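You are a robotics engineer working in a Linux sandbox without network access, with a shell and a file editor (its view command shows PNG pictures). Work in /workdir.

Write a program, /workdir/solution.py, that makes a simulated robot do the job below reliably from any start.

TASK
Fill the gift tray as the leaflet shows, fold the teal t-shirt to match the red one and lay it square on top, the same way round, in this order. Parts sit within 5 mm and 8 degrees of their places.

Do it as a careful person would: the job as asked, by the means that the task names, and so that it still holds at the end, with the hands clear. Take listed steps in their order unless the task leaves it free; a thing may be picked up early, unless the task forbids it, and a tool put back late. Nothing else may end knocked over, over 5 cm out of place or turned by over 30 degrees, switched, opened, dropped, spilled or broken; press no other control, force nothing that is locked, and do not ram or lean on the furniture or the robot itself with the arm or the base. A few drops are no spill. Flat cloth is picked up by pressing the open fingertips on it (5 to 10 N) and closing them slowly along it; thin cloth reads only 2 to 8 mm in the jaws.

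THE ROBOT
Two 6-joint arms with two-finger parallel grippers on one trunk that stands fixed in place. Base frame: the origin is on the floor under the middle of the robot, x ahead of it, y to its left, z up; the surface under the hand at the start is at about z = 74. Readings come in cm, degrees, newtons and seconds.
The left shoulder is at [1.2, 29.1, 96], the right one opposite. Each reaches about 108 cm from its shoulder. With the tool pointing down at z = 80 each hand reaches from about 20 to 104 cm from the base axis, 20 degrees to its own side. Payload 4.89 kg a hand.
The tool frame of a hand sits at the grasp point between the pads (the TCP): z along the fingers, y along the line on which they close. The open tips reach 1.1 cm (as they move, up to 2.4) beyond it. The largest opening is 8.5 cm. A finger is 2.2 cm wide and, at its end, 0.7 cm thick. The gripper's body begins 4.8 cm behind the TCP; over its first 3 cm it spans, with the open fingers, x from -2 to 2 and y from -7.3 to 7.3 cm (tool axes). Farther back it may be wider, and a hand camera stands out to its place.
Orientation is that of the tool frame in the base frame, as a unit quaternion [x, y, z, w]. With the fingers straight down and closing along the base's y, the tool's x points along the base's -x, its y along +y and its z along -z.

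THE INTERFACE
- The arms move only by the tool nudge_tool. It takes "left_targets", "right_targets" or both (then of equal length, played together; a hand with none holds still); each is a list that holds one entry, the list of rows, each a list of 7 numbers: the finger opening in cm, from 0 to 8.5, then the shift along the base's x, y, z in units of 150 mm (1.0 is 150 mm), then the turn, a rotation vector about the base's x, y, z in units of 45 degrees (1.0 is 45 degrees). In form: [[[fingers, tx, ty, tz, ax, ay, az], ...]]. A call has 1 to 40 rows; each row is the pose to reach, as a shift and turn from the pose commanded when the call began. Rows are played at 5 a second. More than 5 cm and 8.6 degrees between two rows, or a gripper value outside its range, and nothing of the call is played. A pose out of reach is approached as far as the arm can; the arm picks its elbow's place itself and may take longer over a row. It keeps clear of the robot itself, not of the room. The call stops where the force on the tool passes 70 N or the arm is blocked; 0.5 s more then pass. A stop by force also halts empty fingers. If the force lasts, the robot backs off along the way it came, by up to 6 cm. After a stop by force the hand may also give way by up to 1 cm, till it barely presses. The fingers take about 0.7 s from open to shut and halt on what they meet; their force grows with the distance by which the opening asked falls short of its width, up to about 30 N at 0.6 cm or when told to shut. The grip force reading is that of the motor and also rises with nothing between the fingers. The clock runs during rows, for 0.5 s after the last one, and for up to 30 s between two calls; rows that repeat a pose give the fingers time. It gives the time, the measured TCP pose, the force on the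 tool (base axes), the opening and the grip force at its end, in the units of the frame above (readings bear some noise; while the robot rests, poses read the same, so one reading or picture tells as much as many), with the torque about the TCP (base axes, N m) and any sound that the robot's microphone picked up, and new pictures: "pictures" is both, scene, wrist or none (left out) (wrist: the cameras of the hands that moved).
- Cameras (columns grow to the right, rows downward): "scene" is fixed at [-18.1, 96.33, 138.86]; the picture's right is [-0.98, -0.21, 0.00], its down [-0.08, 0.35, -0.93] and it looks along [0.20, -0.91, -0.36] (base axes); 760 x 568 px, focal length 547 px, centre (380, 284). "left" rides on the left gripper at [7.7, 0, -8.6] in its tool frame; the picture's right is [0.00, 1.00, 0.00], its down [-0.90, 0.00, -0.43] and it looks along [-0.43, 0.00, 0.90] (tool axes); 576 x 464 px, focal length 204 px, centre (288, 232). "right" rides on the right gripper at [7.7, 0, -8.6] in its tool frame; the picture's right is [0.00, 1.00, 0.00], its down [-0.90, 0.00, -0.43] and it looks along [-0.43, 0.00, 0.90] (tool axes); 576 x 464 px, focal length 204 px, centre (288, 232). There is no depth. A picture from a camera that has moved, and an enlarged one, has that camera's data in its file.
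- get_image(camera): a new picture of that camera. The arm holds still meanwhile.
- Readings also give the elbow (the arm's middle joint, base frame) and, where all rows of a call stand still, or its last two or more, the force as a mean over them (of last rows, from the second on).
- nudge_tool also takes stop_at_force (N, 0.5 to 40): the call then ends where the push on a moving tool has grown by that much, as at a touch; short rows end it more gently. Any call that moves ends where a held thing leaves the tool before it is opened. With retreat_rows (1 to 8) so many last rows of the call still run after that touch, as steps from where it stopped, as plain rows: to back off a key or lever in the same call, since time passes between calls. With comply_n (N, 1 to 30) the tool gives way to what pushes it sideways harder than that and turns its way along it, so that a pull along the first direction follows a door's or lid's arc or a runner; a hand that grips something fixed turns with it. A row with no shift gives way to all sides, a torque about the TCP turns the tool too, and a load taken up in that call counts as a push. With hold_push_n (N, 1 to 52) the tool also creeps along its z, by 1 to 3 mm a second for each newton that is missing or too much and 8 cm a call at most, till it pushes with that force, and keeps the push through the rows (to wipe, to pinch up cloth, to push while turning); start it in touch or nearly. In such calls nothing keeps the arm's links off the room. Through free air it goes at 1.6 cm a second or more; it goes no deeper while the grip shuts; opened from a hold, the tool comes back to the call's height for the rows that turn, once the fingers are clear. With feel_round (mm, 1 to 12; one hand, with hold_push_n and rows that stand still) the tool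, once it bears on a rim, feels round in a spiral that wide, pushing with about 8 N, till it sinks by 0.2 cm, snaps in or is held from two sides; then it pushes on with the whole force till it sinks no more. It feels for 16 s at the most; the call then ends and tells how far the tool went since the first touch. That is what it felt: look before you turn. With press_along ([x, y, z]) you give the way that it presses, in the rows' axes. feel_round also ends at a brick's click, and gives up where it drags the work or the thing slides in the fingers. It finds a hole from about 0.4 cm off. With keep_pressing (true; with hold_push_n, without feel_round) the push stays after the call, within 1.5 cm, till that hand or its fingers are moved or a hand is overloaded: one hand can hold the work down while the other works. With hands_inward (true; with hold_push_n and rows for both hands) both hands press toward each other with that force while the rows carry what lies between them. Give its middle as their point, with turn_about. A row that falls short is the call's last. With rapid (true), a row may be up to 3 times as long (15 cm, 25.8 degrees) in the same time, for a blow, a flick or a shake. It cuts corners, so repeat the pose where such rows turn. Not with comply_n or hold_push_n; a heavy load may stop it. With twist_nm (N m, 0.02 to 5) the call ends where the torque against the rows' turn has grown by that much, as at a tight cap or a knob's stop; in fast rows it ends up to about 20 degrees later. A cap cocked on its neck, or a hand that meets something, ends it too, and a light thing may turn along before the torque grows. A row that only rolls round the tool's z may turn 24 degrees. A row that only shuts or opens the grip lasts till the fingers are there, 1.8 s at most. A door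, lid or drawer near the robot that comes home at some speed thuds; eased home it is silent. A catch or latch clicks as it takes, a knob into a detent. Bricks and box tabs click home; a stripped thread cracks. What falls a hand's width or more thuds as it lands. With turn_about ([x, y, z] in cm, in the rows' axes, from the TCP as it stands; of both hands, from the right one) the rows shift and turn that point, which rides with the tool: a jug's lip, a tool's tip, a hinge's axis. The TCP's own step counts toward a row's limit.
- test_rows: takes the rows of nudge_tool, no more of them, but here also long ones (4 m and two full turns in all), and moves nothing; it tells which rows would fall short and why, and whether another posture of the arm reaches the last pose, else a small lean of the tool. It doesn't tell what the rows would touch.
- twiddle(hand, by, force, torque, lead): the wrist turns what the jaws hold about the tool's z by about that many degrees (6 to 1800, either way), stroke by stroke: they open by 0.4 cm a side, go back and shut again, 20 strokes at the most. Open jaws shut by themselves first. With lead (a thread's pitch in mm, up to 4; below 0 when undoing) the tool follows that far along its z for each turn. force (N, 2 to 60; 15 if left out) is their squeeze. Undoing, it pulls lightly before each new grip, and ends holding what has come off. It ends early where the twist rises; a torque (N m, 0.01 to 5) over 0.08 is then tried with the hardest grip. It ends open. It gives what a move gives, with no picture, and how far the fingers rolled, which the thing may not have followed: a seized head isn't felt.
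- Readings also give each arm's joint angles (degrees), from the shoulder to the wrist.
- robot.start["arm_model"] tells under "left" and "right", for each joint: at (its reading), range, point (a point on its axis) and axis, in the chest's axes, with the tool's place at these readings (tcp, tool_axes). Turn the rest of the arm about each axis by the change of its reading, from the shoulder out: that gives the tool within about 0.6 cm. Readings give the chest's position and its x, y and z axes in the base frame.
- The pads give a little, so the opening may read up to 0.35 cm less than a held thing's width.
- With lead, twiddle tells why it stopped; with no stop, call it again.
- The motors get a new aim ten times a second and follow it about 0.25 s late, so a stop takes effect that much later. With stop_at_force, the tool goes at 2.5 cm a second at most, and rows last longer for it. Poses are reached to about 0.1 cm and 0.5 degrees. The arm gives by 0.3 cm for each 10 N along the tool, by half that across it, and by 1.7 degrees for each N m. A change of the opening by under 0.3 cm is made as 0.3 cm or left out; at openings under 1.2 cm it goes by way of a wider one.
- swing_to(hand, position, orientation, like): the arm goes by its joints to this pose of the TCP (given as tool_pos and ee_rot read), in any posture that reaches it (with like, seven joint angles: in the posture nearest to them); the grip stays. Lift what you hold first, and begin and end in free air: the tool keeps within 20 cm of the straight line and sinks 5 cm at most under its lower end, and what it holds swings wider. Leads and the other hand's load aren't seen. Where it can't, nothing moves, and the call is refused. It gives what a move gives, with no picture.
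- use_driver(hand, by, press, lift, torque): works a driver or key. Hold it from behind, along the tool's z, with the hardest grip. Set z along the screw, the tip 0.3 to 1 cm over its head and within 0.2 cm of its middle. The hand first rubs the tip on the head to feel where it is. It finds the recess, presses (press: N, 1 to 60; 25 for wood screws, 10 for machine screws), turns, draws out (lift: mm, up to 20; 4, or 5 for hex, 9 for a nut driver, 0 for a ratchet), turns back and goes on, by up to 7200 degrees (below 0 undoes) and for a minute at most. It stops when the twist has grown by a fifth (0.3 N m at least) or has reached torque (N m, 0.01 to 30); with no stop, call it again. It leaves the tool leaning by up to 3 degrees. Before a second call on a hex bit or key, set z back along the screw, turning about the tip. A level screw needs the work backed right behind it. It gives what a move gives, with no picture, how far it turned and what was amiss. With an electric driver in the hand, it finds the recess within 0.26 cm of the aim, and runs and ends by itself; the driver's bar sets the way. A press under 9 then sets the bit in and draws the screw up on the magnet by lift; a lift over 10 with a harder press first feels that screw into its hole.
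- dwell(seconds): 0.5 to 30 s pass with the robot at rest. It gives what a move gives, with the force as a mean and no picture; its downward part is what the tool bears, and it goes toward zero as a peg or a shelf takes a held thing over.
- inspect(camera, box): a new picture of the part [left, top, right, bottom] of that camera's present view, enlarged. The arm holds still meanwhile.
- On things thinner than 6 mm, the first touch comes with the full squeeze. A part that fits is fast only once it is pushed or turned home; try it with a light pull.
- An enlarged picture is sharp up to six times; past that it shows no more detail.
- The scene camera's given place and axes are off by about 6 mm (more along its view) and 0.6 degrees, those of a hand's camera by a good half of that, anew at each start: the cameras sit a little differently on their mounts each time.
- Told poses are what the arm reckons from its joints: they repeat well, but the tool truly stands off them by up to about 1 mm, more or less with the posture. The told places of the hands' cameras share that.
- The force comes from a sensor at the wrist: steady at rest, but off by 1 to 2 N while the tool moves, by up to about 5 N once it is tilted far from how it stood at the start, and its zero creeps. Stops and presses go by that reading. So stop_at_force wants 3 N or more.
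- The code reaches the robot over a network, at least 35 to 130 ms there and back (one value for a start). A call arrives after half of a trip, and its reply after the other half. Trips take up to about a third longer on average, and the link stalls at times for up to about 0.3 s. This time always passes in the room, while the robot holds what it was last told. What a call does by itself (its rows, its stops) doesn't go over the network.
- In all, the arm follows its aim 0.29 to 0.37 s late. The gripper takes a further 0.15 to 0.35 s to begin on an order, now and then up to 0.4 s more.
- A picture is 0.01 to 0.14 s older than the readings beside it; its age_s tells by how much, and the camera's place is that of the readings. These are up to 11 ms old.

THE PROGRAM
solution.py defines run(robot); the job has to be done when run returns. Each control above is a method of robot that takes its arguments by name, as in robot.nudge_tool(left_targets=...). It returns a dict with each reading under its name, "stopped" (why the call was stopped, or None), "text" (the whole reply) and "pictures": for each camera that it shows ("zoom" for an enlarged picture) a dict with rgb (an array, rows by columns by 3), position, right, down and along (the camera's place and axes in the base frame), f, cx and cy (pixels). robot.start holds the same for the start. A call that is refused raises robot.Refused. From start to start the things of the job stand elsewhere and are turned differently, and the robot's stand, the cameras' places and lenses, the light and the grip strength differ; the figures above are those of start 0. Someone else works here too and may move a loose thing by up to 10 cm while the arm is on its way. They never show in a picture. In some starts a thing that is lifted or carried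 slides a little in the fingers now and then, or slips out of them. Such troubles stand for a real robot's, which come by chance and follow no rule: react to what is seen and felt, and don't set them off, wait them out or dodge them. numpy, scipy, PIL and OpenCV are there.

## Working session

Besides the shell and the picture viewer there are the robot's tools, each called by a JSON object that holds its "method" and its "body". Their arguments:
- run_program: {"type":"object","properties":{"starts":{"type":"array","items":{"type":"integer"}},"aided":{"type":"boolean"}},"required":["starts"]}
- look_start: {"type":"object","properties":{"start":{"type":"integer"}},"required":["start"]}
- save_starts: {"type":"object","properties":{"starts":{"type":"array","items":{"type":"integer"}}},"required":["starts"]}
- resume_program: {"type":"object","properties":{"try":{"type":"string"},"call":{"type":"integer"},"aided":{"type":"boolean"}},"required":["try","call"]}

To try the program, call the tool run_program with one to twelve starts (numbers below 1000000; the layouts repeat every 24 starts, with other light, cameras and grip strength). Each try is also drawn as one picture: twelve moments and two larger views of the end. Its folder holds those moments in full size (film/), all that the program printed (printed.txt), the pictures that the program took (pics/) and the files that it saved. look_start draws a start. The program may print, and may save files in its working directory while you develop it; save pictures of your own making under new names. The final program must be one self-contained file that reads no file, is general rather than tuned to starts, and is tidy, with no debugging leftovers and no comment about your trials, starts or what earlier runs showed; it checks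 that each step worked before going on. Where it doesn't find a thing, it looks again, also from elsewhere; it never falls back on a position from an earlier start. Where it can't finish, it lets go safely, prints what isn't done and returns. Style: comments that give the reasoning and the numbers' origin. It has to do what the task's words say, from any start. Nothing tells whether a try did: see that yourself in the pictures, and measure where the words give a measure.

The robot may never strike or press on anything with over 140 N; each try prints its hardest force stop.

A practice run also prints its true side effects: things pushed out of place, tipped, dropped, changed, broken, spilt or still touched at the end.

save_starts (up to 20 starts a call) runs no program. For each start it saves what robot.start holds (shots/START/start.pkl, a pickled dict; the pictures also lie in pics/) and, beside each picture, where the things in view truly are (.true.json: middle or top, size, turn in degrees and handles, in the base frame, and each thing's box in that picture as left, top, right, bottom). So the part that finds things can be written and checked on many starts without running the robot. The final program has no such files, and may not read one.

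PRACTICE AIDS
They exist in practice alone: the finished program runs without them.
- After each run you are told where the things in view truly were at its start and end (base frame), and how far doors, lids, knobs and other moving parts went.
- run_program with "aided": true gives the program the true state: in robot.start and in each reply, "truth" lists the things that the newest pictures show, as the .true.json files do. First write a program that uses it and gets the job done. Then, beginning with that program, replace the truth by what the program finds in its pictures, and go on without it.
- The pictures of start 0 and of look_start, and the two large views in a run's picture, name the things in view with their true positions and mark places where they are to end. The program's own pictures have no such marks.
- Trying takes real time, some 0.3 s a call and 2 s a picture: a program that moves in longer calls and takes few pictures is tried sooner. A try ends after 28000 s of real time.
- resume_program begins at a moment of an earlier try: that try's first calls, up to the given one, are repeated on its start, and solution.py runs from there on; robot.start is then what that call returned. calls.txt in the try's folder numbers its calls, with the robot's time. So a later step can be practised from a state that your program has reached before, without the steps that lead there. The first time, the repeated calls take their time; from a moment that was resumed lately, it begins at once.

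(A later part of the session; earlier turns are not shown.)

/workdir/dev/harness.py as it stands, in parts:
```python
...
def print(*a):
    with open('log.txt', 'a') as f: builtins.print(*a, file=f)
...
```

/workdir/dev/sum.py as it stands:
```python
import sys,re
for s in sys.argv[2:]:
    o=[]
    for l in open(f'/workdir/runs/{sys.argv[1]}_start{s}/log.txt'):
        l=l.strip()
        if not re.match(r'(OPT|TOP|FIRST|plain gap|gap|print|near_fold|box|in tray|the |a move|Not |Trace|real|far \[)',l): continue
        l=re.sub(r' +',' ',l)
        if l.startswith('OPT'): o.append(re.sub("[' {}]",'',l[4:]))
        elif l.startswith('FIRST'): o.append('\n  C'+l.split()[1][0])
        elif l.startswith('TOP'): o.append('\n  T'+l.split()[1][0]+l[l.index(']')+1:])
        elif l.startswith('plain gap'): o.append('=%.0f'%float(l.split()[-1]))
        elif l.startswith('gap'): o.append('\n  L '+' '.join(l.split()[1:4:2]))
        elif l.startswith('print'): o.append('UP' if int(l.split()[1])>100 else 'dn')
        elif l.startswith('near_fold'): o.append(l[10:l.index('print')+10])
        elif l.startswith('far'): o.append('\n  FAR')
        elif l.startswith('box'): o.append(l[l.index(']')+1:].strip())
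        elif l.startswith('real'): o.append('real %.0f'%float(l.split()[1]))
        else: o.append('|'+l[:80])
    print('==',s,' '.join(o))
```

```bash
cd /workdir; cat src/b_tray.py src/c_fill.py
```

```text
# ------------------------------------------------------------------ the tray and its parts

# The tray's frame has its origin in the tray's middle and x towards the shirts' collars.
# These sizes are measured in top views of the tray.
TRAY_HALF = np.array([19.25, 12.5])
INSERT_TOP, POCKET_FLOOR, RIM_TOP = TABLE + 4.2, TABLE + 3.6, TABLE + 4.5
INSERT_MIDDLE, INSERT_END = np.array([-13.3, 0.0]), -7.5
PILE_MIDDLE, PILE_SIZE, PILE_TOP = np.array([5.5, 0.0]), np.array([22.9, 18.9]), TABLE + 2.45

ANGLES = np.arange(0, 360, 5)
CIRCLE = np.array([unit(a) for a in ANGLES])
# Outlines from above.  A part's x axis points to the purse's stud or to the strap's outer end.
BANGLE = 2.65 * CIRCLE
PURSE = np.array([np.sign(c) * (1.55, 2.45) + 0.35 * c for c in turned(CIRCLE, 2.5)])
COIL_AXIS = np.array([-0.11, 0.11])            # the spiral's axis is off the middle of its outline
COIL = CIRCLE * (2.72 - 0.46 * (-ANGLES[:, None] % 360) / 360) + COIL_AXIS


class Part:
    """A kind of part, and the pocket and turn that the leaflet gives it."""

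    def __init__(self, name, colour, outline, height, pocket, pocket_size, turn):
        self.name, self.colour, self.outline, self.height = name, colour, outline, height
        self.pocket, self.pocket_size, self.turn = np.array(pocket), np.array(pocket_size), turn

    def home(self, tray):
        return np.array([*placed(self.pocket, tray), tray[2] + (self.turn or 0)])


# The leaflet's step 2 fills the back row and its step 3 the front row.
PARTS = [Part('purple bracelet', 'purple', BANGLE, 1.8, (-11.15, -8.65), (5.72, 5.72), None),
         Part('leather strap', 'rust', COIL, 2.2, (-11.15, 0), (5.72, 5.72), 90),
         Part('yellow bracelet', 'yellow', BANGLE, 1.8, (-11.15, 8.65), (5.72, 5.72), None),
         Part('red purse', 'rust', PURSE, 1.9, (-16.58, -4.63), (4.14, 6.04), 180),
         Part('green purse', 'green', PURSE, 1.9, (-16.58, 4.63), (4.14, 6.04), 180)]


def insert_edges():
    """Short pieces of the insert's edges: middle, direction to the pale side, and is it a pocket's."""
    pieces = []
    for part in PARTS:
        for out in (np.array(d) for d in ((1, 0), (-1, 0), (0, 1), (0, -1))):
            for along in (-0.22, 0.22):
                pieces.append((*(part.pocket + (out / 2 + along * out[::-1]) * part.pocket_size), *out, 1))
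    for y in np.linspace(-10, 10, 7):
        pieces += [(INSERT_END, y, -1, 0, 0), (0.25 - TRAY_HALF[0], y, 1, 0, 0)]
    for x in np.linspace(-17, -10, 4):
        pieces += [(x, side * (TRAY_HALF[1] - 0.25), 0, -side, 0) for side in (1, -1)]
    pieces = np.array(pieces)
    return pieces[:, :2], pieces[:, 2:4], pieces[:, 4] > 0


EDGE_MIDDLES, EDGE_NORMALS, EDGE_OF_POCKET = insert_edges()


def edge_contrast(view, tray, offsets):
    """For each edge piece and offset across it, how much paler its pale side is."""
    pale = np.log(cv2.GaussianBlur(view.rgb[..., 2], (3, 3), 0.7).astype(np.float32) + 8)
    tint = view.colours()[1]
    across = EDGE_MIDDLES[:, None] + offsets[:, None] * EDGE_NORMALS[:, None]

    def mean(image, shift):
        rows = [across + shift * EDGE_NORMALS[:, None] + along * EDGE_NORMALS[:, None, ::-1]
                for along in np.linspace(-0.7, 0.7, 7)]
        return np.mean([view.sample(image, at_height(placed(r, tray), INSERT_TOP), np.nan) for r in rows], 0)

    contrast = np.nan_to_num(mean(pale, 0.07) - mean(pale, -0.07))
    # A part that stands in the way has an edge too, but one side of it is coloured.
    hidden = (mean(tint, 0.25) > 0.25) | (EDGE_OF_POCKET[:, None] & (mean(tint, -0.15) > 0.4))
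    return np.where(hidden, 0, np.minimum(contrast, 1.5))


def seek_insert(view, tray):
    """The tray's frame near a rough one: where most of the insert's edges agree."""
    offsets = np.arange(-3.5, 3.51, 0.05)
    shifts = grid((0, 0), 2.5, 0.1).reshape(-1, 2)
    columns = np.rint((shifts @ EDGE_NORMALS.T - offsets[0]) / 0.05).astype(int)
    best = -1, tray
    for turn in tray[2] + np.arange(-8, 8.1, 2):
        frame = np.array([*(placed(INSERT_MIDDLE, tray) - turned(INSERT_MIDDLE, turn)), turn])
        contrast = ndimage.maximum_filter1d(np.clip(edge_contrast(view, frame, offsets), 0, 0.25), 5)
        scores = contrast[np.arange(len(contrast)), columns].sum(1)
        if scores.max() > best[0]:
            best = scores.max(), np.array([*placed(shifts[scores.argmax()], frame), turn])
    return best[1]


def fit_insert(views, tray, mount, calibrate=False):
    """Fit the tray's frame to the insert's edges, and with views from several sides the
    camera's mounting error too.  Returns both and the share of edge pieces that fit."""
    state = np.concatenate([tray, mount])
    free = 9 if calibrate else 3
    for window in (0.7, 0.4, 0.25):
        offsets, found = np.arange(-window, window, 0.02), []
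        for view in views:
            view = View(view.picture, state[3:])
            contrast = edge_contrast(view, state[:3], offsets)
            seen = contrast.max(1) > 0.08
            points = EDGE_MIDDLES + offsets[contrast.argmax(1)][:, None] * EDGE_NORMALS
            found.append((view, seen, view.project(at_height(placed(points[seen], state[:3]), INSERT_TOP))))

        def misfit(values):
            trial = np.concatenate([values, state[free:]])
            gaps = [((local(View(view.picture, trial[3:]).ground(pixels, INSERT_TOP), trial[:3])
                      - EDGE_MIDDLES[seen]) * EDGE_NORMALS[seen]).sum(1) / 0.06 for view, seen, pixels in found]
            return np.concatenate(gaps + [trial[3:] / 0.4])    # mounts are off by about 0.4 cm and degrees

        fit = least_squares(misfit, state[:free], loss='soft_l1')
        state[:free] = fit.x
    return state[:3], state[3:], np.sum(abs(fit.fun[:-6]) < 2) / len(views) / len(EDGE_MIDDLES)


def guess_tray(view):
    """Rough frames of the tray, both ways round, from the folded shirt that lies on top in it."""
    points, cell = grid((82, -40), (36, 50), 0.25), 0.25
    for colour in ('red', 'teal'):
        mask = view.sample(view.mask(colour), at_height(points, PILE_TOP))
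        for blob in blobs(cv2.morphologyEx(mask, cv2.MORPH_OPEN, np.ones((5, 5), np.uint8)))[:1]:
            middle, size, turn = cv2.minAreaRect(points[blob].astype(np.float32))
            if blob.sum() * cell ** 2 > 0.45 * PILE_SIZE.prod() and norm(np.sort(size)[::-1] - PILE_SIZE) < 4:
                turn = wrap(turn + (0 if size[0] > size[1] else 90) - 45, 180) + 45
                for way in (turn, wrap(turn + 180)):
                    yield np.array([*(middle - turned(PILE_MIDDLE, way)), way])


def find_table_edge(view):
    """The x of the table's near edge: the wooden floor is tinted and the table is not."""
    points = grid((64, -18), (12, 18), 0.2)
    tint = np.median(view.sample(view.colours()[1], at_height(points, TABLE), 1.0), axis=1)
    return points[np.argmax(np.cumsum(np.minimum(tint, 0.4) - 0.2)), 0, 0]


def floor_under(xy, tray):
    """The height on which a part at this place stands."""
    x, y = local(xy[:2], tray)
    if abs(x) > TRAY_HALF[0] or abs(y) > TRAY_HALF[1]:
        return TABLE
    if any(norm((x, y) - part.pocket) < 0.45 for part in PARTS):
        return POCKET_FLOOR
    return INSERT_TOP if x < INSERT_END else PILE_TOP


def spot_parts(view, tray, table_edge):
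    """Rough places of the parts in a wide view: {part: xy}."""
    points, cell = grid((84, -22), (28, 52), 0.15), 0.15
    in_tray = (abs(local(points, tray)) < TRAY_HALF).all(-1)
    spots = at_height(points, np.where(in_tray, INSERT_TOP, TABLE) + 1.2)
    brightness = view.sample(view.colours()[2], spots)
    # The red shirt's print, the ribbon reels beyond the tray and the floor have the parts' colours too.
    wrong = ((abs(local(points, tray) - PILE_MIDDLE) < (7, 6)).all(-1)
             | (local(points, tray)[..., 1] < -TRAY_HALF[1] - 6) | (points[..., 0] < table_edge + 0.6))
    best = {}
    for colour in {part.colour for part in PARTS}:
        mask = (view.sample(view.mask(colour) * 255, spots) > 100) & ~wrong
        gap = 5 if colour == 'rust' else 9     # a bracelet's thin ring may show gaps
        mask = cv2.morphologyEx(mask.astype(np.uint8), cv2.MORPH_CLOSE, np.ones((gap, gap), np.uint8))
        for blob in blobs(mask):
            middle, size, _ = cv2.minAreaRect(points[blob].astype(np.float32))
            area = blob.sum() * cell ** 2
            if area < (8 if colour in ('rust', 'green') else 2.5) or min(size) < 3 or max(size) > 9:
                continue
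            kinds = [part for part in PARTS if part.colour == colour]
            if colour == 'rust':       # the purse's red is about as bright as the table, the strap's under half
                kinds = kinds[1:] if np.median(brightness[blob]) > -0.58 else kinds[:1]
            best.setdefault(kinds[0], np.array(middle))
    return best


def still_there(view, part, frame, floor, slack):
    """Whether a slanting view shows the part's colour all round the rim of its top, give or take slack."""
    rims = placed(0.94 * part.outline, frame) + grid((0, 0), slack, slack / 2).reshape(-1, 1, 2)
    mask = cv2.dilate(view.mask(part.colour, 1.6), np.ones((3, 3)))
    return view.sample(mask, at_height(rims, floor + part.height - 0.2)).mean(1).max() > 0.85


def fit_part(view, part, guess, floor):
    """Fit a part's frame to its outline, from a guess within about 1.5 cm.  None if it isn't there."""
    mask = view.mask('leather' if part.outline is COIL else part.colour)
    mask = cv2.morphologyEx(mask, cv2.MORPH_OPEN, np.ones((2, 2), np.uint8))
    mask[rows, columns] = norm(view.ground(np.c_[columns, rows], floor + part.height * 0.7) - guess) < 4.8
    patches = blobs(cv2.morphologyEx(mask, cv2.MORPH_CLOSE, np.ones((5, 5), np.uint8)))
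    if not patches or patches[0].sum() < 150:
        return None
    top = floor + part.height - 0.1            # the edges are rounded by about 0.1 cm
    hull = cv2.convexHull(np.argwhere(patches[0])[:, ::-1].astype(np.float32))[:, 0]
    extent = (view.ground(hull, top) @ CIRCLE.T).max(0)

    def misfit(values):
        """How far the picture's outline reaches past the model's in each direction."""
        rim = placed(part.outline, values)
        foot = view.ground(view.project(at_height(rim, floor + 0.3)), top)
        return extent - (np.vstack([rim, foot]) @ CIRCLE.T).max(0) - values[3]

    middle = 2 * extent @ CIRCLE / len(CIRCLE)
    turns = [0] if part.turn is None else range(0, 360, 45)
    fit = min((least_squares(misfit, [*middle, turn, 0], loss='soft_l1', f_scale=0.04, x_scale=[1, 1, 30, 1])
               for turn in turns), key=lambda f: f.cost)
    if np.percentile(abs(fit.fun), 70) > 0.1 or abs(fit.x[3]) > 0.25:
        return None
    frame = np.array([*fit.x[:2], wrap(fit.x[2])])
    if part.outline is PURSE:
        # The outline is the same both ways round; the brass stud sits 0.9 cm off the middle.
        gold = view.mask('yellow').astype(np.float32)
        studs = [view.sample(gold, at_height(placed(grid((x, 0), 0.5, 0.05), frame), top + 0.2)).mean()
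                 for x in (0.9, -0.9)]
        if max(studs) < 0.05:
            return None
        frame[2] += 180 * np.argmax(studs)
    if part.outline is COIL:
        # The strap's end is a step of one thickness in the outline.  A dark seam runs along the
        # middle of that thickness, so the reddest point across it counts.
        angles, redness = frame[2] + np.arange(-30, 30, 0.25), view.colours()[1]
        band = np.array([[unit(a) * r for a in angles] for r in np.arange(2.44, 2.7, 0.03)]) + placed(COIL_AXIS, frame)
        along = view.sample(redness, at_height(band, top + 0.1)).max(0)
        step = ndimage.gaussian_filter1d(along, 6, order=1)
        frame[2] = angles[np.argmin(step)]
    return frame


PARK = {hand: pose((66, 36 * side, 106), 0, OPEN) for hand, side in SIDE.items()}
GRIP_HEIGHT = 1.1      # fingertips above a part's foot: in a pocket they then clear the tray's rim
CARRY_FOOT = RIM_TOP + 2.3                     # clears the tallest part in its pocket by 1 cm


def over(hand, xy, z, yaw=0, opening=OPEN):
    """The upright pose that puts the camera above xy, or as near to it as the arm reaches."""
    tcp = xy[:2] + CAMERA_ARM * unit(yaw)
    tcp -= max(radius(hand, tcp) - (UPRIGHT_REACH - 2), 0) * unit(outward(hand, tcp))
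    return drawn_in(hand, pose((*tcp, z), yaw, opening))


class Filler:
    """Finds the tray and puts the parts into it."""

    def __init__(self, rig):
        self.rig, self.tray, self.table_edge = rig, None, None
        self.spots, self.cloth = {}, np.zeros((0, 2))

    def travel(self, hand, goal):
        """Go to a pose by way of a height that is above the tray and the heap of cloth."""
        start = self.rig.aim[hand]
        level = max(min(start[2], goal[2]), TABLE + 12)
        self.rig.move({hand: [changed(start, max(level - start[2], 0)), changed(goal, max(level - goal[2], 0)), goal]},
                      hold=1)

    def insert_view(self, tray, z, yaw=0):
        middle = placed(INSERT_MIDDLE, tray)
        self.travel('right', over('right', middle, z, yaw, self.rig.aim['right'][6]))
        return self.rig.zoom('right', self.rig.look('right'), ring(middle, 15, INSERT_TOP))

    def find_tray(self):
        """Find the tray by the shirt in it, then exactly by its insert."""
        for place in ((80, -48, 108), (82, -62, 112), (80, -28, 116)):
            self.travel('right', pose(place, 0, self.rig.aim['right'][6]))
            if any(self.refit_tray(guess) for guess in guess_tray(self.rig.look('right'))):
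                return
        raise GiveUp('the tray was not found')

    def refit_tray(self, guess):
        view, rough = self.insert_view(guess, 98), not self.rig.calibrated('right')
        tray, _, share = fit_insert([view], seek_insert(view, guess), self.rig.mount['right'], calibrate=rough)
        if share > 0.35:                       # the wrong way round, a tenth of the edges fit
            self.tray = tray
        return share > 0.35

    def calibrate(self):
        """Views from three sides tell the camera's mounting error, which is more than a pocket's play."""
        for _ in range(3):
            self.find_tray()
            views = [self.insert_view(self.tray, z, yaw) for z, yaw in ((100, 0), (92, 90), (88, 0), (92, -90))]
            tray, mount, share = fit_insert(views, self.tray, np.zeros(6), calibrate=True)
            if share > 0.55:
                self.tray, self.rig.mount['right'] = tray, mount
                return
        raise GiveUp('the views of the tray do not agree')

    def tray_stayed(self, view):
        """Whether a view at hand still shows the tray where it was; if not, find it anew."""
        tray, _, share = fit_insert([view], self.tray, self.rig.mount['right'])
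        if share > 0.22 and norm(placed(INSERT_MIDDLE, tray) - placed(INSERT_MIDDLE, self.tray)) < 0.35:
            return True
        self.follow_tray()
        return False

    def follow_tray(self):
        if not self.refit_tray(self.tray):
            self.find_tray()

    def slide_tray(self, goal):
        """Draw the tray over the table by its left wall, until it stands at the frame goal."""
        def at(frame, z, opening):
            return tip_pose((*placed((0, TRAY_HALF[1]), frame), z), frame[2], opening)

        rig, low = self.rig, RIM_TOP - 1.8
        for _ in range(5):
            self.follow_tray()
            if norm(self.tray[:2] - goal[:2]) < 1 and abs(self.tray[2] - goal[2]) < 3:
                return
            self.travel('right', at(self.tray, RIM_TOP + 1.5, 1.8))
            if rig.move({'right': at(self.tray, low, 1.8)}, step=0.5, stop_at_force=5):
                rig.move({'right': at(self.tray, low, 0)}, hold=1)
                # It is turned where its corners clear both the leaflet and the folded shirt.
                turning = [np.array([self.table_edge + 14, -36, frame[2]]) for frame in (self.tray, goal)]
                way = turning * int(abs(self.tray[2] - goal[2]) > 20) + [goal]
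                rig.move({'right': [at(frame, low, 0) for ends in zip([self.tray] + way, way)
                                    for frame in np.linspace(*ends, 4)[1:]]}, step=2.5, hold=1)
                self.tray = np.array([*placed((0, -TRAY_HALF[1]), rig.aim['right'][[0, 1, 3]]), rig.aim['right'][3]])
                rig.move({'right': changed(rig.aim['right'], opening=1.8)}, hold=1)
            rig.move({'right': changed(rig.aim['right'], 6)})
        raise GiveUp('the tray could not be moved')

    def survey(self, wanted):
        """Look over the table, from one place after another, until the wanted part shows."""
        for place in ((82, -22, 108), (80, -50, 104), (78, 2, 112), (88, -32, 100), (70, -30, 96)):
            self.travel('right', pose(place, 0, OPEN))
            view = self.rig.look('right')
            if self.table_edge is None:
                self.table_edge = find_table_edge(view)
            close = self.rig.zoom('right', view, ring(place - np.array([3, 0, 0]), 26, TABLE))
            for seen in (close, view):
                self.spots.update(spot_parts(seen, self.tray, self.table_edge))
            self.cloth = view.ground(np.argwhere(view.mask('teal'))[::9, ::-1], TABLE + 2)
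            if wanted in self.spots:
                return self.spots[wanted]
        raise GiveUp(f'the {wanted.name} was not found')

    def measure(self, hand, part, xy):
        """A part's frame, seen from straight above it, or None if it is not there."""
        floor = floor_under(xy, self.tray)
        self.travel(hand, over(hand, xy, floor + 13))
        view = self.rig.zoom(hand, self.rig.look(hand), ring(xy, 4.5, floor + part.height))
        frame = fit_part(view, part, xy[:2], floor)
        if frame is not None and floor_under(frame, self.tray) != floor:
            frame = fit_part(view, part, frame[:2], floor_under(frame, self.tray))
        return frame

    def room(self, part, frame, yaw):
        """The gap between the open fingers round a part and whatever else stands near, up to 2 cm."""
        things = [ring(xy, 3, 0)[:, :2] for other, xy in self.spots.items() if other is not part] + [self.cloth]
        if floor_under(frame, self.tray) == TABLE:
            # The tray's wall is higher than a part, where the fingers' linkage is 1 cm wider.
            things.append(placed([(x, TRAY_HALF[1] + 1) for x in np.arange(-20, 20.0)], self.tray))
        closing = unit(yaw + 90)
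        half = np.ptp(turned(part.outline, frame[2]) @ closing) / 2
        fingers = [frame[:2] + s * (half + 1.2) * closing + t * unit(yaw) for s in (1, -1) for t in (0.8, -0.8)]
        return min(2.0, *(norm(np.vstack(things) - finger).min(initial=9) for finger in fingers))

    def choose_grip(self, hand, part, frame, goal):
        """The hand's yaw for picking and the turn it then makes: most room first, least twist second."""
        if part.outline is PURSE:              # flat sides only
            yaws = wrap(frame[2] + np.arange(0, 360, 90))
        elif part.outline is COIL:             # no pad on the strap's end
            yaws = wrap(frame[2] + np.r_[-50:51:10, 130:231:10])
        else:
            yaws = np.arange(-90, 91, 10)

        def merit(yaw, turn):
            there = np.array([*goal[:2], frame[2] + turn])
            twist = max(abs(yaw - outward(hand, frame)), abs(yaw + turn - outward(hand, goal)))
            # The wrist turns by 175 degrees either way from about 12 degrees off the outward direction.
            return min(self.room(part, frame, yaw), self.room(part, there, yaw + turn)) - twist / 300 - 9 * (twist > 158)

        turn = wrap(goal[2] - frame[2])
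        options = [(yaw, -yaw if part.turn is None else t) for yaw in yaws for t in (turn, turn - 360 * np.sign(turn))]
        return max(options, key=lambda option: merit(*option))

    def carry(self, hand, part, frame, goal_of, floor_there):
        """Pick a part up and set it down at goal_of(); returns None if it was not brought there,
        else whether it went all the way down."""
        rig, floor = self.rig, floor_under(frame, self.tray)
        yaw, turn = self.choose_grip(hand, part, frame, goal_of())
        closing = unit(yaw + 90)
        across = turned(part.outline, frame[2]) @ closing
        width, offset = np.ptp(across), closing * (across.max() + across.min()) / 2
        rise = GRIP_HEIGHT + tip_length(width)
        grip = pose((*(frame[:2] + offset), floor + rise), yaw, width + 1.6)

        # Someone may have moved the part while the arm came, so look once more from just above.
        self.travel(hand, changed(grip, 3.0))
        if not still_there(rig.look(hand), part, frame, floor, 0.15 if rig.calibrated(hand) else 0.6):
            return None
        if not rig.move({hand: grip}, step=0.5, hold=1, stop_at_force=6):
            return None
        squeeze = width - 0.8                  # 0.6 cm short of the width gives the full grip
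        rig.move({hand: changed(grip, opening=squeeze)}, hold=1)

        def held():
            return abs(rig.opening(hand) - width) < 0.6

        def at_goal(foot):
            return pose((*(goal_of()[:2] + turned(offset, turn)), foot + rise), yaw + turn, squeeze)

        foot, there = max(CARRY_FOOT, floor + 3), False
        try:
            if held():
                rig.move({hand: [changed(grip, foot - floor, squeeze), at_goal(foot)]}, step=3.5, hold=1)
            if held() and floor_there != TABLE and not self.tray_stayed(rig.look(hand)) and held():
                self.travel(hand, at_goal(foot))
            there = held()
        finally:
            if not there and rig.opening(hand) > width - 0.6:      # held askew, or the tray is lost: put it back
                if norm(rig.aim[hand][:3] - grip[:3]) > 1:
                    self.travel(hand, changed(grip, 1.5, squeeze))
                    rig.move({hand: changed(grip, 0, squeeze)}, step=0.5, stop_at_force=4)
                rig.move({hand: changed(rig.aim[hand], opening=OPEN)}, hold=2)
        if not there:
            return None
        rig.move({hand: at_goal(floor_there + 1.6)}, step=1.5, hold=1)
        down = rig.move({hand: at_goal(floor_there + 0.05)}, step=0.25, hold=1, stop_at_force=4)
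        rig.move({hand: changed(rig.aim[hand], opening=width + 1.0)}, hold=2)
        return down

    def hand_over(self, part, xy):
        """Have the left hand bring a part that lies beyond the right hand's reach."""
        taken = np.vstack([self.cloth] + [spot for other, spot in self.spots.items() if other is not part])
        free = max(grid((self.table_edge + 11, 0), (4, 10), 2).reshape(-1, 2), key=lambda p: norm(taken - p).min())
        self.travel('right', PARK['right'])
        frame = self.measure('left', part, xy)
        if frame is not None:
            self.carry('left', part, frame, lambda: np.array([*free, frame[2]]), TABLE)
        self.travel('left', PARK['left'])

    def seated(self, part, frame, down=True):
        """The task allows 5 mm and 8 degrees.  A part that was not felt to go down may ride on the
        pocket's rim, so it passes only well within the pocket's play."""
        if frame is None:
            return False
        play = 0.38 if down else (part.pocket_size - np.ptp(turned(part.outline, part.turn or 0), axis=0)) / 2 - 0.04
        return ((abs(local(frame[:2], self.tray) - part.pocket) < play).all()
                and (part.turn is None or abs(wrap(frame[2] - part.home(self.tray)[2])) < 5))

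    def fit(self, part):
        """Bring one part into its pocket, and look that it sits there."""
        frame = None
        for _ in range(8):
            if frame is None:
                xy = self.spots[part] if part in self.spots else self.survey(part)
                del self.spots[part]
                if radius('right', xy) > UPRIGHT_REACH + 1:
                    self.hand_over(part, xy)
                    continue
                frame = self.measure('right', part, xy)
            if frame is None:
                continue
            down = self.carry('right', part, frame, lambda: part.home(self.tray), POCKET_FLOOR)
            self.follow_tray()
            frame = None if down is None else self.measure('right', part, part.home(self.tray))
            if self.seated(part, frame, down):
                self.spots[part] = frame[:2]
                return
        raise GiveUp(f'the {part.name} is not in its pocket')

    def fill(self):
        self.rig.move({'left': PARK['left']})
        self.calibrate()
        self.survey(PARTS[0])
        for part in PARTS:
            self.fit(part)
        self.check(PARTS[:-1])                 # a later part may have pushed an earlier one

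    def check(self, parts):
        """Look that these parts still sit in their pockets, and put back any that does not."""
        self.spots = {part: part.home(self.tray)[:2] for part in PARTS}
        for part in parts:
            if not self.seated(part, self.measure('right', part, part.home(self.tray))):
                del self.spots[part]
                self.fit(part)
```

```bash
cd /workdir; sed -i "s/np.array(re.search(r'\\\\\[(.\*?)\\\\\]',l)\[1\].split(),float)/np.array(re.search(r'\\\\[(.*?)\\\\]',l)[1].replace(',',' ').split(),float)/" dev/ortho.py; grep -n fit_insert dev/ortho.py; grep -m2 'fit_insert ->' runs/023_start36/log.txt; python3 dev/ortho.py 4 023:{36,37,38,39,40,41,42,43,44,46,47} 022:31; cat dev/viz.py dev/harness.py dev/tools.py
```

```text
8:        if 'fit_insert ->' in l: tr=np.array(re.search(r'\[(.*?)\]',l)[1].replace(',',' ').split(),float)
     fit_insert -> (array([ 83.39, -63.19,   0.33]), array([ 0.  , -0.18,  0.73,  0.04,  0.03,  0.02]), np.float64(0.8870967741935484))
     fit_insert -> (array([ 83.45, -62.96,   0.22]), array([ 0.09, -0.25,  0.82, -0.11,  0.34,  0.19]), np.float64(0.8588709677419355))
import pickle,glob,time,sys
exec(''.join(open('/workdir/src/'+f).read() for f in ('a_base.py','b_tray.py','d_shirt.py')))
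np.set_printoptions(precision=1,suppress=True,linewidth=200)
def load(f):
    p=pickle.load(open(f,'rb')); m=p.get('mount'); return View(p,np.zeros(6) if m is None else m)
def draw(files,label='',S=6,X=(50,116),Y=(-40,40),z=74.4,match=True):
    V=[load(f) for f in files]; G=at_height(np.stack(np.meshgrid(np.arange(X[1],X[0],-1/S),np.arange(Y[1],Y[0],-1/S),indexing='ij'),-1),z)
    ims=np.array([v.sample(v.rgb,G) for v in V]); ok=np.array([v.sample(v.mask('teal')*255,G)>127 for v in V])*1000+(ims.sum(-1)>120)*100-np.arange(len(V))[:,None,None]
    im=np.take_along_axis(ims,ok.argmax(0)[None,...,None],0)[0][...,::-1].copy()
    im=np.clip(im*(200/np.percentile(im,80)),0,255).astype(np.uint8)
    px=lambda p:(int((Y[1]-p[1])*S),int((X[1]-p[0])*S))
    if match:
      try:
        c=Cloth(V); fr,fit=c.match(); label+=f' a{c.area:.0f} m{fit.sum():.0f} pr{c.print.sum()*CELL**2:.0f}'
        for p,w in zip(placed(PATTERN,fr),fit): cv2.circle(im,px(p),1,(0,0,255) if w>.5 else (60,60,60),-1)
        for p,d,q in c.corners(): cv2.circle(im,px(p),5,(255,0,255),1); cv2.putText(im,f'{q*9.9:.0f}',px(p-2.5*unit(d)),0,.4,(160,0,160),1)
      except GiveUp: pass
    for t in V[0].picture.get('truth') or []:
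        if t['name']=='teal t-shirt':
            for n,p in zip('ABSTN',t['own_corners']+[t['neck']]): cv2.putText(im,n,px(p),0,.45,(0,255,255),1)
    cv2.putText(im,label,(3,13),0,.45,(0,0,0),3); cv2.putText(im,label,(3,13),0,.45,(255,255,255),1); return im
def sheet(ims,n,out='/workdir/tmp/m2.png'):
    ims=list(ims)
    while len(ims)%n: ims.append(ims[0]*0)
    cv2.imwrite(out,np.vstack([np.hstack(ims[i:i+n]) for i in range(0,len(ims),n)]))


# ---------------- development harness (not part of the final program)
import builtins, pickle, time, traceback, sys
np.set_printoptions(precision=2, suppress=True, linewidth=200)
T0 = time.time(); DEV = dict(n=0, truth=None, rig=None, keep=True)
def print(*a):
    with open('log.txt', 'a') as f: builtins.print(*a, file=f)
class Spy:
    def __init__(s, r): s.r = r; s.start = r.start; s.Refused = r.Refused; s.k = 0
    def __getattr__(s, name):
        def call(**kw):
            o = getattr(s.r, name)(**kw); s.k += 1
            who = '<'.join(f.name for f in traceback.extract_stack()[::-1][1:7] if f.name not in ('play', 'move', 'look', 'zoom', 'travel', '<lambda>', '<listcomp>', 'carry', '<genexpr>'))[:40]
            if o.get('truth'): DEV['truth'] = o['truth']
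            if name == 'test_rows': print(f'#{s.k} test', o['text'][:110])
            elif o.get('pictures') and name != 'nudge_tool':
                cam = kw['camera']; p = o['pictures'][cam if name == 'get_image' else 'zoom']; DEV['n'] += 1
                fn = f"{DEV['n']:03d}_{DEV.get('tag') or who.split('<')[0]}_{cam[0]}{'z' if name == 'inspect' else ''}"
                pickle.dump(dict(p, truth=o.get('truth'), mount=DEV['rig'].mount.get(cam), reading={k: v for k, v in DEV['rig'].now.items() if k not in ('pictures', 'text', 'truth')}), open(fn + '.pkl', 'wb'))
                print(f'#{s.k} pic', fn)
            else:
                hs = [h for h in SIDE if h + '_targets' in kw] or SIDE
                print(f"#{s.k} t{o['t']:.1f} r{time.time() - T0:.0f} {who}", *[f"| {h[0]} {np.round(o[h + '_tool_pos'], 1).tolist()} F{o[h + '_ft_force']} o{o[h + '_opening']} g{o[h + '_grip_force']}" for h in hs], (o['stopped'] or '')[:90], *[f'{k}: {str(v)[:100]}' for k, v in o.items() if 'reach' in k or 'sound' in k or 'short' in k])
            return o
        return call
_init = Rig.__init__
def _keep(self, robot): DEV['rig'] = self; _init(self, robot)
Rig.__init__ = _keep
def _traced(name):
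    f = globals()[name]
    def g(*a, **k):
        r = f(*a, **k); print('    ', name, *[x.name for x in a if hasattr(x, 'name')], '->', {q.name: v for q, v in r.items()} if name == 'spot_parts' else r); return r
    globals()[name] = g
for _n in ('fit_part', 'fit_insert', 'spot_parts', 'find_table_edge'): _traced(_n)
_run = run
def run(robot):
    try: _run(Spy(robot))
    except Exception: print(traceback.format_exc()); builtins.print('EXC', traceback.format_exc()[-200:])
    print('real', time.time() - T0)


def peek(folder, view):
    folder.rig.zoom('right', view, ring(placed(PILE_MIDDLE, folder.filler.tray), 16, PILE_TOP))
_scan = Folder.scan
def scan(self, *a):
    c = _scan(self, *a); print('SCAN area', c.area, [(t['own_corners'], t['neck'], t['lies_open'], t['top_z']) for t in DEV['truth'] or [] if t['name'] == 'teal t-shirt'])
    return c
Folder.scan = scan
def _limited(name):
    f = getattr(Folder, name)
    def g(self, *a):
        if time.time() - T0 > OPT.get('limit', 4000) and name != 'side_grips': raise GiveUp('dev time limit')
        if name in VARY: VARY[name](self)
        return f(self, *a)
    setattr(Folder, name, g)
VARY = {}
for _n in ('lay_by_side', 'shake_out', 'side_grips'): _limited(_n)
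_fill = Filler.fill
def fill(f): _fill(f); print('FILLED', f.tray.tolist(), f.table_edge, f.rig.mount['right'].tolist())
Filler.fill = fill
_main = run
```

View /workdir/tmp/m2.png

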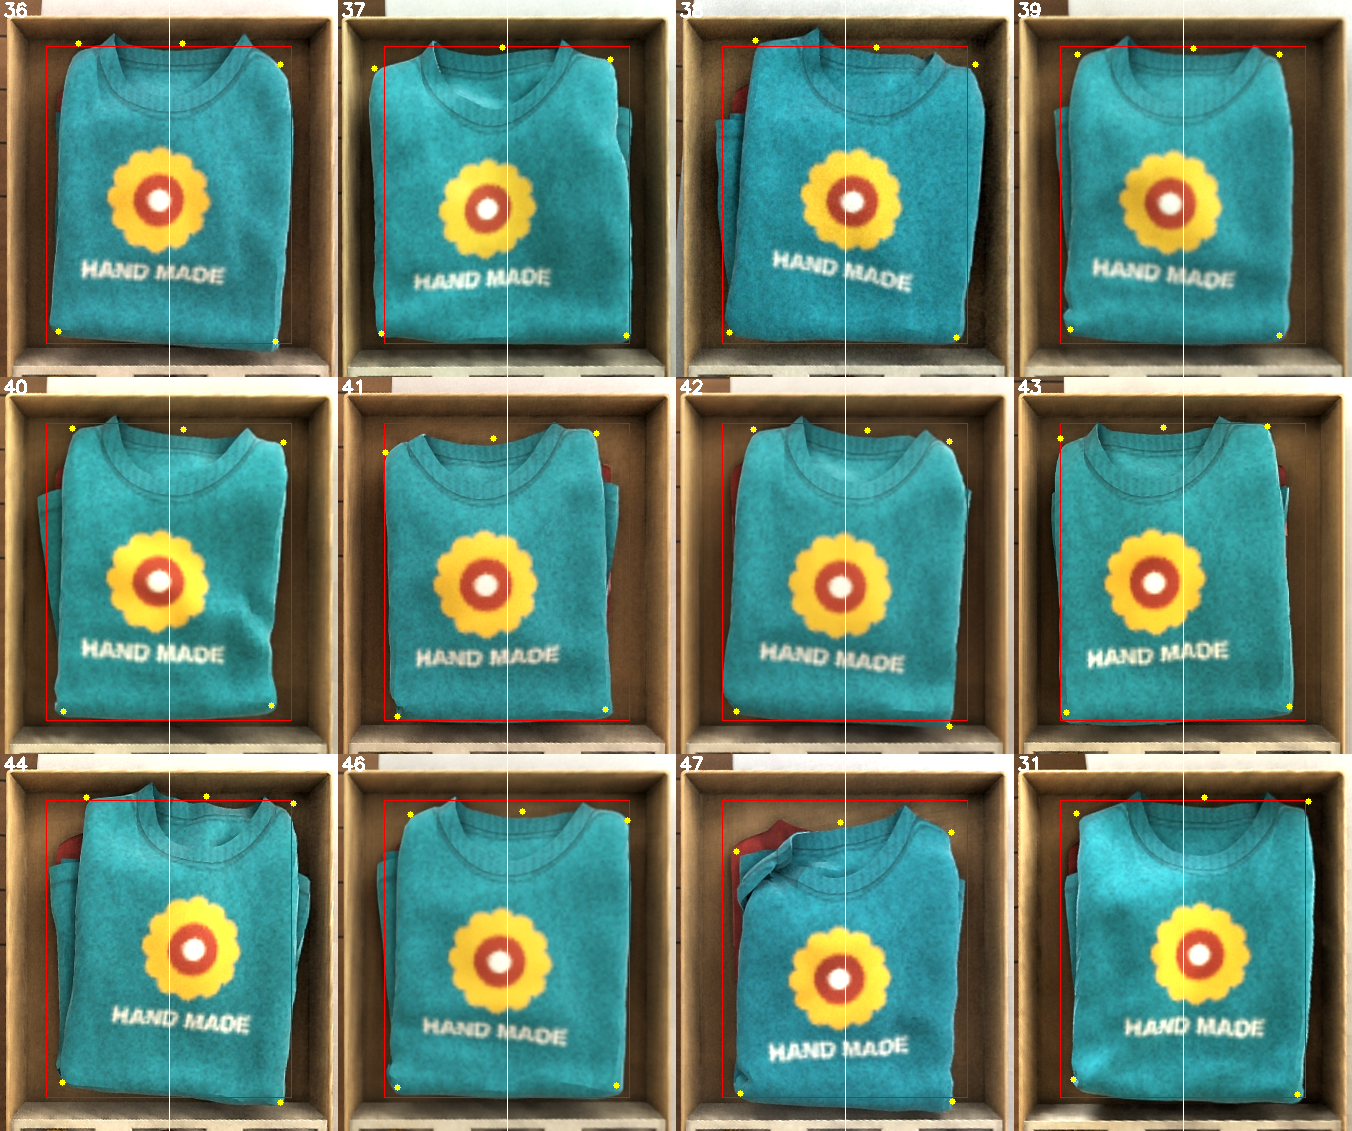

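```bash
cd /workdir; cat dev/scans.py; python3 dev/sum.py 023 45 43 47 | cut -c1-170; python3 dev/scans.py 023 4 45
```

```text
import sys
exec(open('/workdir/dev/viz.py').read())
run=sys.argv[1]; n=int(sys.argv[2]); ims=[]
for s in sys.argv[3:]:
    fs=sorted(glob.glob(f'/workdir/runs/{run}_start{s}/*_scan_r.pkl')); row=[]
    for a,b in list(zip(fs[::2],fs[1::2]))[1:n+1]: row.append(draw([a,b],f'{s}:{a.split("/")[-1][:3]}',S=3.4,X=(54,110),Y=(-40,40)))
    ims+=row+[row[0]*0]*(n-len(row))
sheet(ims,n)
== 45 top:0.6,bite:4.5,spot:(-4,-1),limit:4200 
  Tr 3.5 0.16 =43 
  Cr =50 
  Cr =47 
  Cl =49 
  Tl 0.5 0.36 =40 
  Cr =46 
  Cl =46 |Not done: dev time limit real 4239
== 43 top:0.6,bite:3.5,spot:(-4,-1),limit:4200 
  Tr 3.5 0.15 =19 
  Cr =48 
  Cr =47 
  Cl =44 
  Tr 1.2 0.24 =48 
  Cr =54 
  Cr =50 
  L 36.1 33.1 UP fit 0.99 0.93 len 41.6 half [ 8.98 11.02] res 0.4 print 48.0 
  L 35.8 32.5 dn fit 0.92 0.92 len 42.7 half [8.48 9.08] res 0.7 print 0.12 
  FAR [44.06 17.71] 0.94 [22.4 18.02] 0.927 [22.46 18.01] 0.925 [22.91 17.9 ] 0.952 |in tray [-0.09 0.92] 2.7 off [0.52 1.97] print 57.375 [-1.47 1.31] real 5039
== 47 top:0.6,bite:3.5,spot:(-5,3),limit:4200 
  Tr 3.5 0.21 =50 
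  Cl =48 
  Cl =46 
  Cr =42 
  Cr =46 
  Cr =50 
  L 35.6 33.4 dn fit 0.78 0.99 len 42.1 half [ 7.94 10.44] res 0.4 print 0.0 
  FAR [44.48 17.43] 0.882 [22.7 17.58] 0.908 [22.63 17.53] 0.907 [23. 17.1] 0.896 |in tray [-0.68 -0.35] -1.7 off [0.98 1.59] print 57.0 [-2.5 0.74] real 4119
```

```bash
cd /workdir; python3 dev/scans.py 023 7 45 43 47 && python3 -c "
from PIL import Image; im=Image.open('/workdir/tmp/m2.png'); print(im.size)"; python3 dev/sum.py 023 36 37 38 39 40 41 42 44 46 | cut -c1-100 | grep -v FAR
```

```text
(1904, 573)
== 36 top:0.6,bite:3.5,spot:(-5,3),limit:4200 
  Tr 3.5 0.2 =51 
  Cr =53 
  L 35.1 30.8 dn fit 0.91 0.83 len 42.4 half [9.55 8.35] res 0.4 print 0.06 
  L 36.7 32.1 UP fit 0.88 1.00 len 43.8 half [7.92 9.19] res 0.4 print 35.5 
  L 34.9 32.8 dn fit 0.85 0.99 len 43.6 half [8.12 8.1 ] res 0.3 print 0.0 
== 37 top:0.6,bite:4.5,spot:(-4,-5),limit:4200 
  Tr 5 0.7 =43 
  Cr =48 |the cloth slipped out of the fingers 
  Tl 3.5 0.07 |the cloth slipped out of the fingers 
  Tr 1.2 0.41 =42 
  L 36.4 32.9 UP fit 0.97 0.99 len 43.3 half [ 8.75 10.05] res 0.5 print 33.6 
  L 36.3 32.6 dn fit 0.87 1.00 len 43.4 half [9.68 9.76] res 0.4 print 0.0 
== 38 top:0.6,bite:3.5,spot:(-1,-1),limit:4200 
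  Tr 2 0.41 =53 
  L 33.3 26.9 UP fit 0.98 0.87 len 41.3 half [8.93 7.27] res 0.8 print 38.5 
  L 36.2 33.1 dn fit 1.00 0.96 len 43.6 half [9.17 8.42] res 0.4 print 0.18 
== 39 top:0.6,bite:4.5,spot:(-1,-1),limit:4200 
  Tr 3.5 0.2 =48 
  Cr =50 
  L 32.2 27.0 UP fit 0.73 0.90 len 41.4 half [8.08 6.56] res 0.7 print 41.2 
  L 35.5 32.9 dn fit 0.75 0.97 len 42.7 half [8.66 8.12] res 0.5 print 0.12 
  L 35.6 32.5 UP fit 1.00 0.97 len 43.1 half [9.49 8.6 ] res 0.6 print 49.5 
  L 35.2 32.7 dn fit 0.99 1.00 len 43.1 half [8.78 8.47] res 0.5 print 0.0 
== 40 top:0.6,bite:4.5,spot:(-4,-5),limit:4200 
  Tr 5 0.55 =46 
  Cr =51 
  L 35.3 31.9 UP fit 0.91 0.95 len 42.3 half [8.39 9.2 ] res 0.4 print 39.3 
  L 36.2 32.5 dn fit 1.00 0.94 len 43.4 half [8.45 8.46] res 0.6 print 0.0 
== 41 top:0.6,bite:4.5,spot:(-5,3),limit:4200 
  Tr 3.5 0.22 =41 
  Cl =51 
  L 35.7 31.7 UP fit 0.04 0.96 len 43.0 half [5.92 9.44] res 0.7 print 40.0 
  L 35.3 31.4 dn fit 0.98 0.95 len 41.9 half [6.86 9.27] res 0.6 print 0.25 
  L 36.7 33.9 UP fit 0.98 0.91 len 42.2 half [10.01 8.91] res 0.3 print 49.1 
  L 35.3 32.4 dn fit 1.00 1.00 len 43.0 half [8.64 9.41] res 0.8 print 0.0 
== 42 top:0.6,bite:4.5,spot:(-1,-1),limit:4200 
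  Tr 3.5 0.16 |the cloth slipped out of the fingers 
  Tr 5 0.24 =48 
  Cr =50 
  Cr =48 
  L 30.2 27.3 UP fit 0.00 0.93 len 43.2 half [ 6.32 10.67] res 2.9 print 35.7 
  L 35.2 30.9 dn fit 0.69 0.97 len 41.3 half [8.38 8.46] res 0.5 print 0.06 
  L 35.1 32.5 UP fit 0.96 0.98 len 43.2 half [10.49 10.16] res 0.4 print 55.1 
  L 34.7 32.4 dn fit 0.91 0.98 len 43.1 half [9.13 8.72] res 0.3 print 0.0 
== 44 top:0.6,bite:4.5,spot:(-5,3),limit:4200 
  Tr 2 0.59 =44 
  Cr =51 
  L 35.6 29.6 dn fit 1.00 0.88 len 42.0 half [9.44 7.64] res 0.4 print 0.18 
== 46 top:0.6,bite:3.5,spot:(-5,3),limit:4200 
  Tr 3.5 0.2 =47 
  Cr =47 
  L 36.7 32.7 UP fit 0.53 0.27 len 43.0 half [7.15 5.64] res 1.6 print 44.1 
  L 35.4 28.2 dn fit 1.00 0.82 len 42.1 half [8.55 8.15] res 0.3 print 0.12 
  L 35.9 31.1 UP fit 0.53 0.90 len 42.2 half [7.87 8.06] res 0.5 print 44.9 
  L 34.4 31.3 dn fit 0.85 0.92 len 42.0 half [6.94 9.36] res 0.6 print 0.0 
  L 36.0 32.7 UP fit 1.00 0.97 len 42.8 half [9.15 8.87] res 0.4 print 44.8 
  L 34.9 32.2 dn fit 0.95 0.98 len 43.1 half [9.33 8.75] res 0.7 print 0.0 
```

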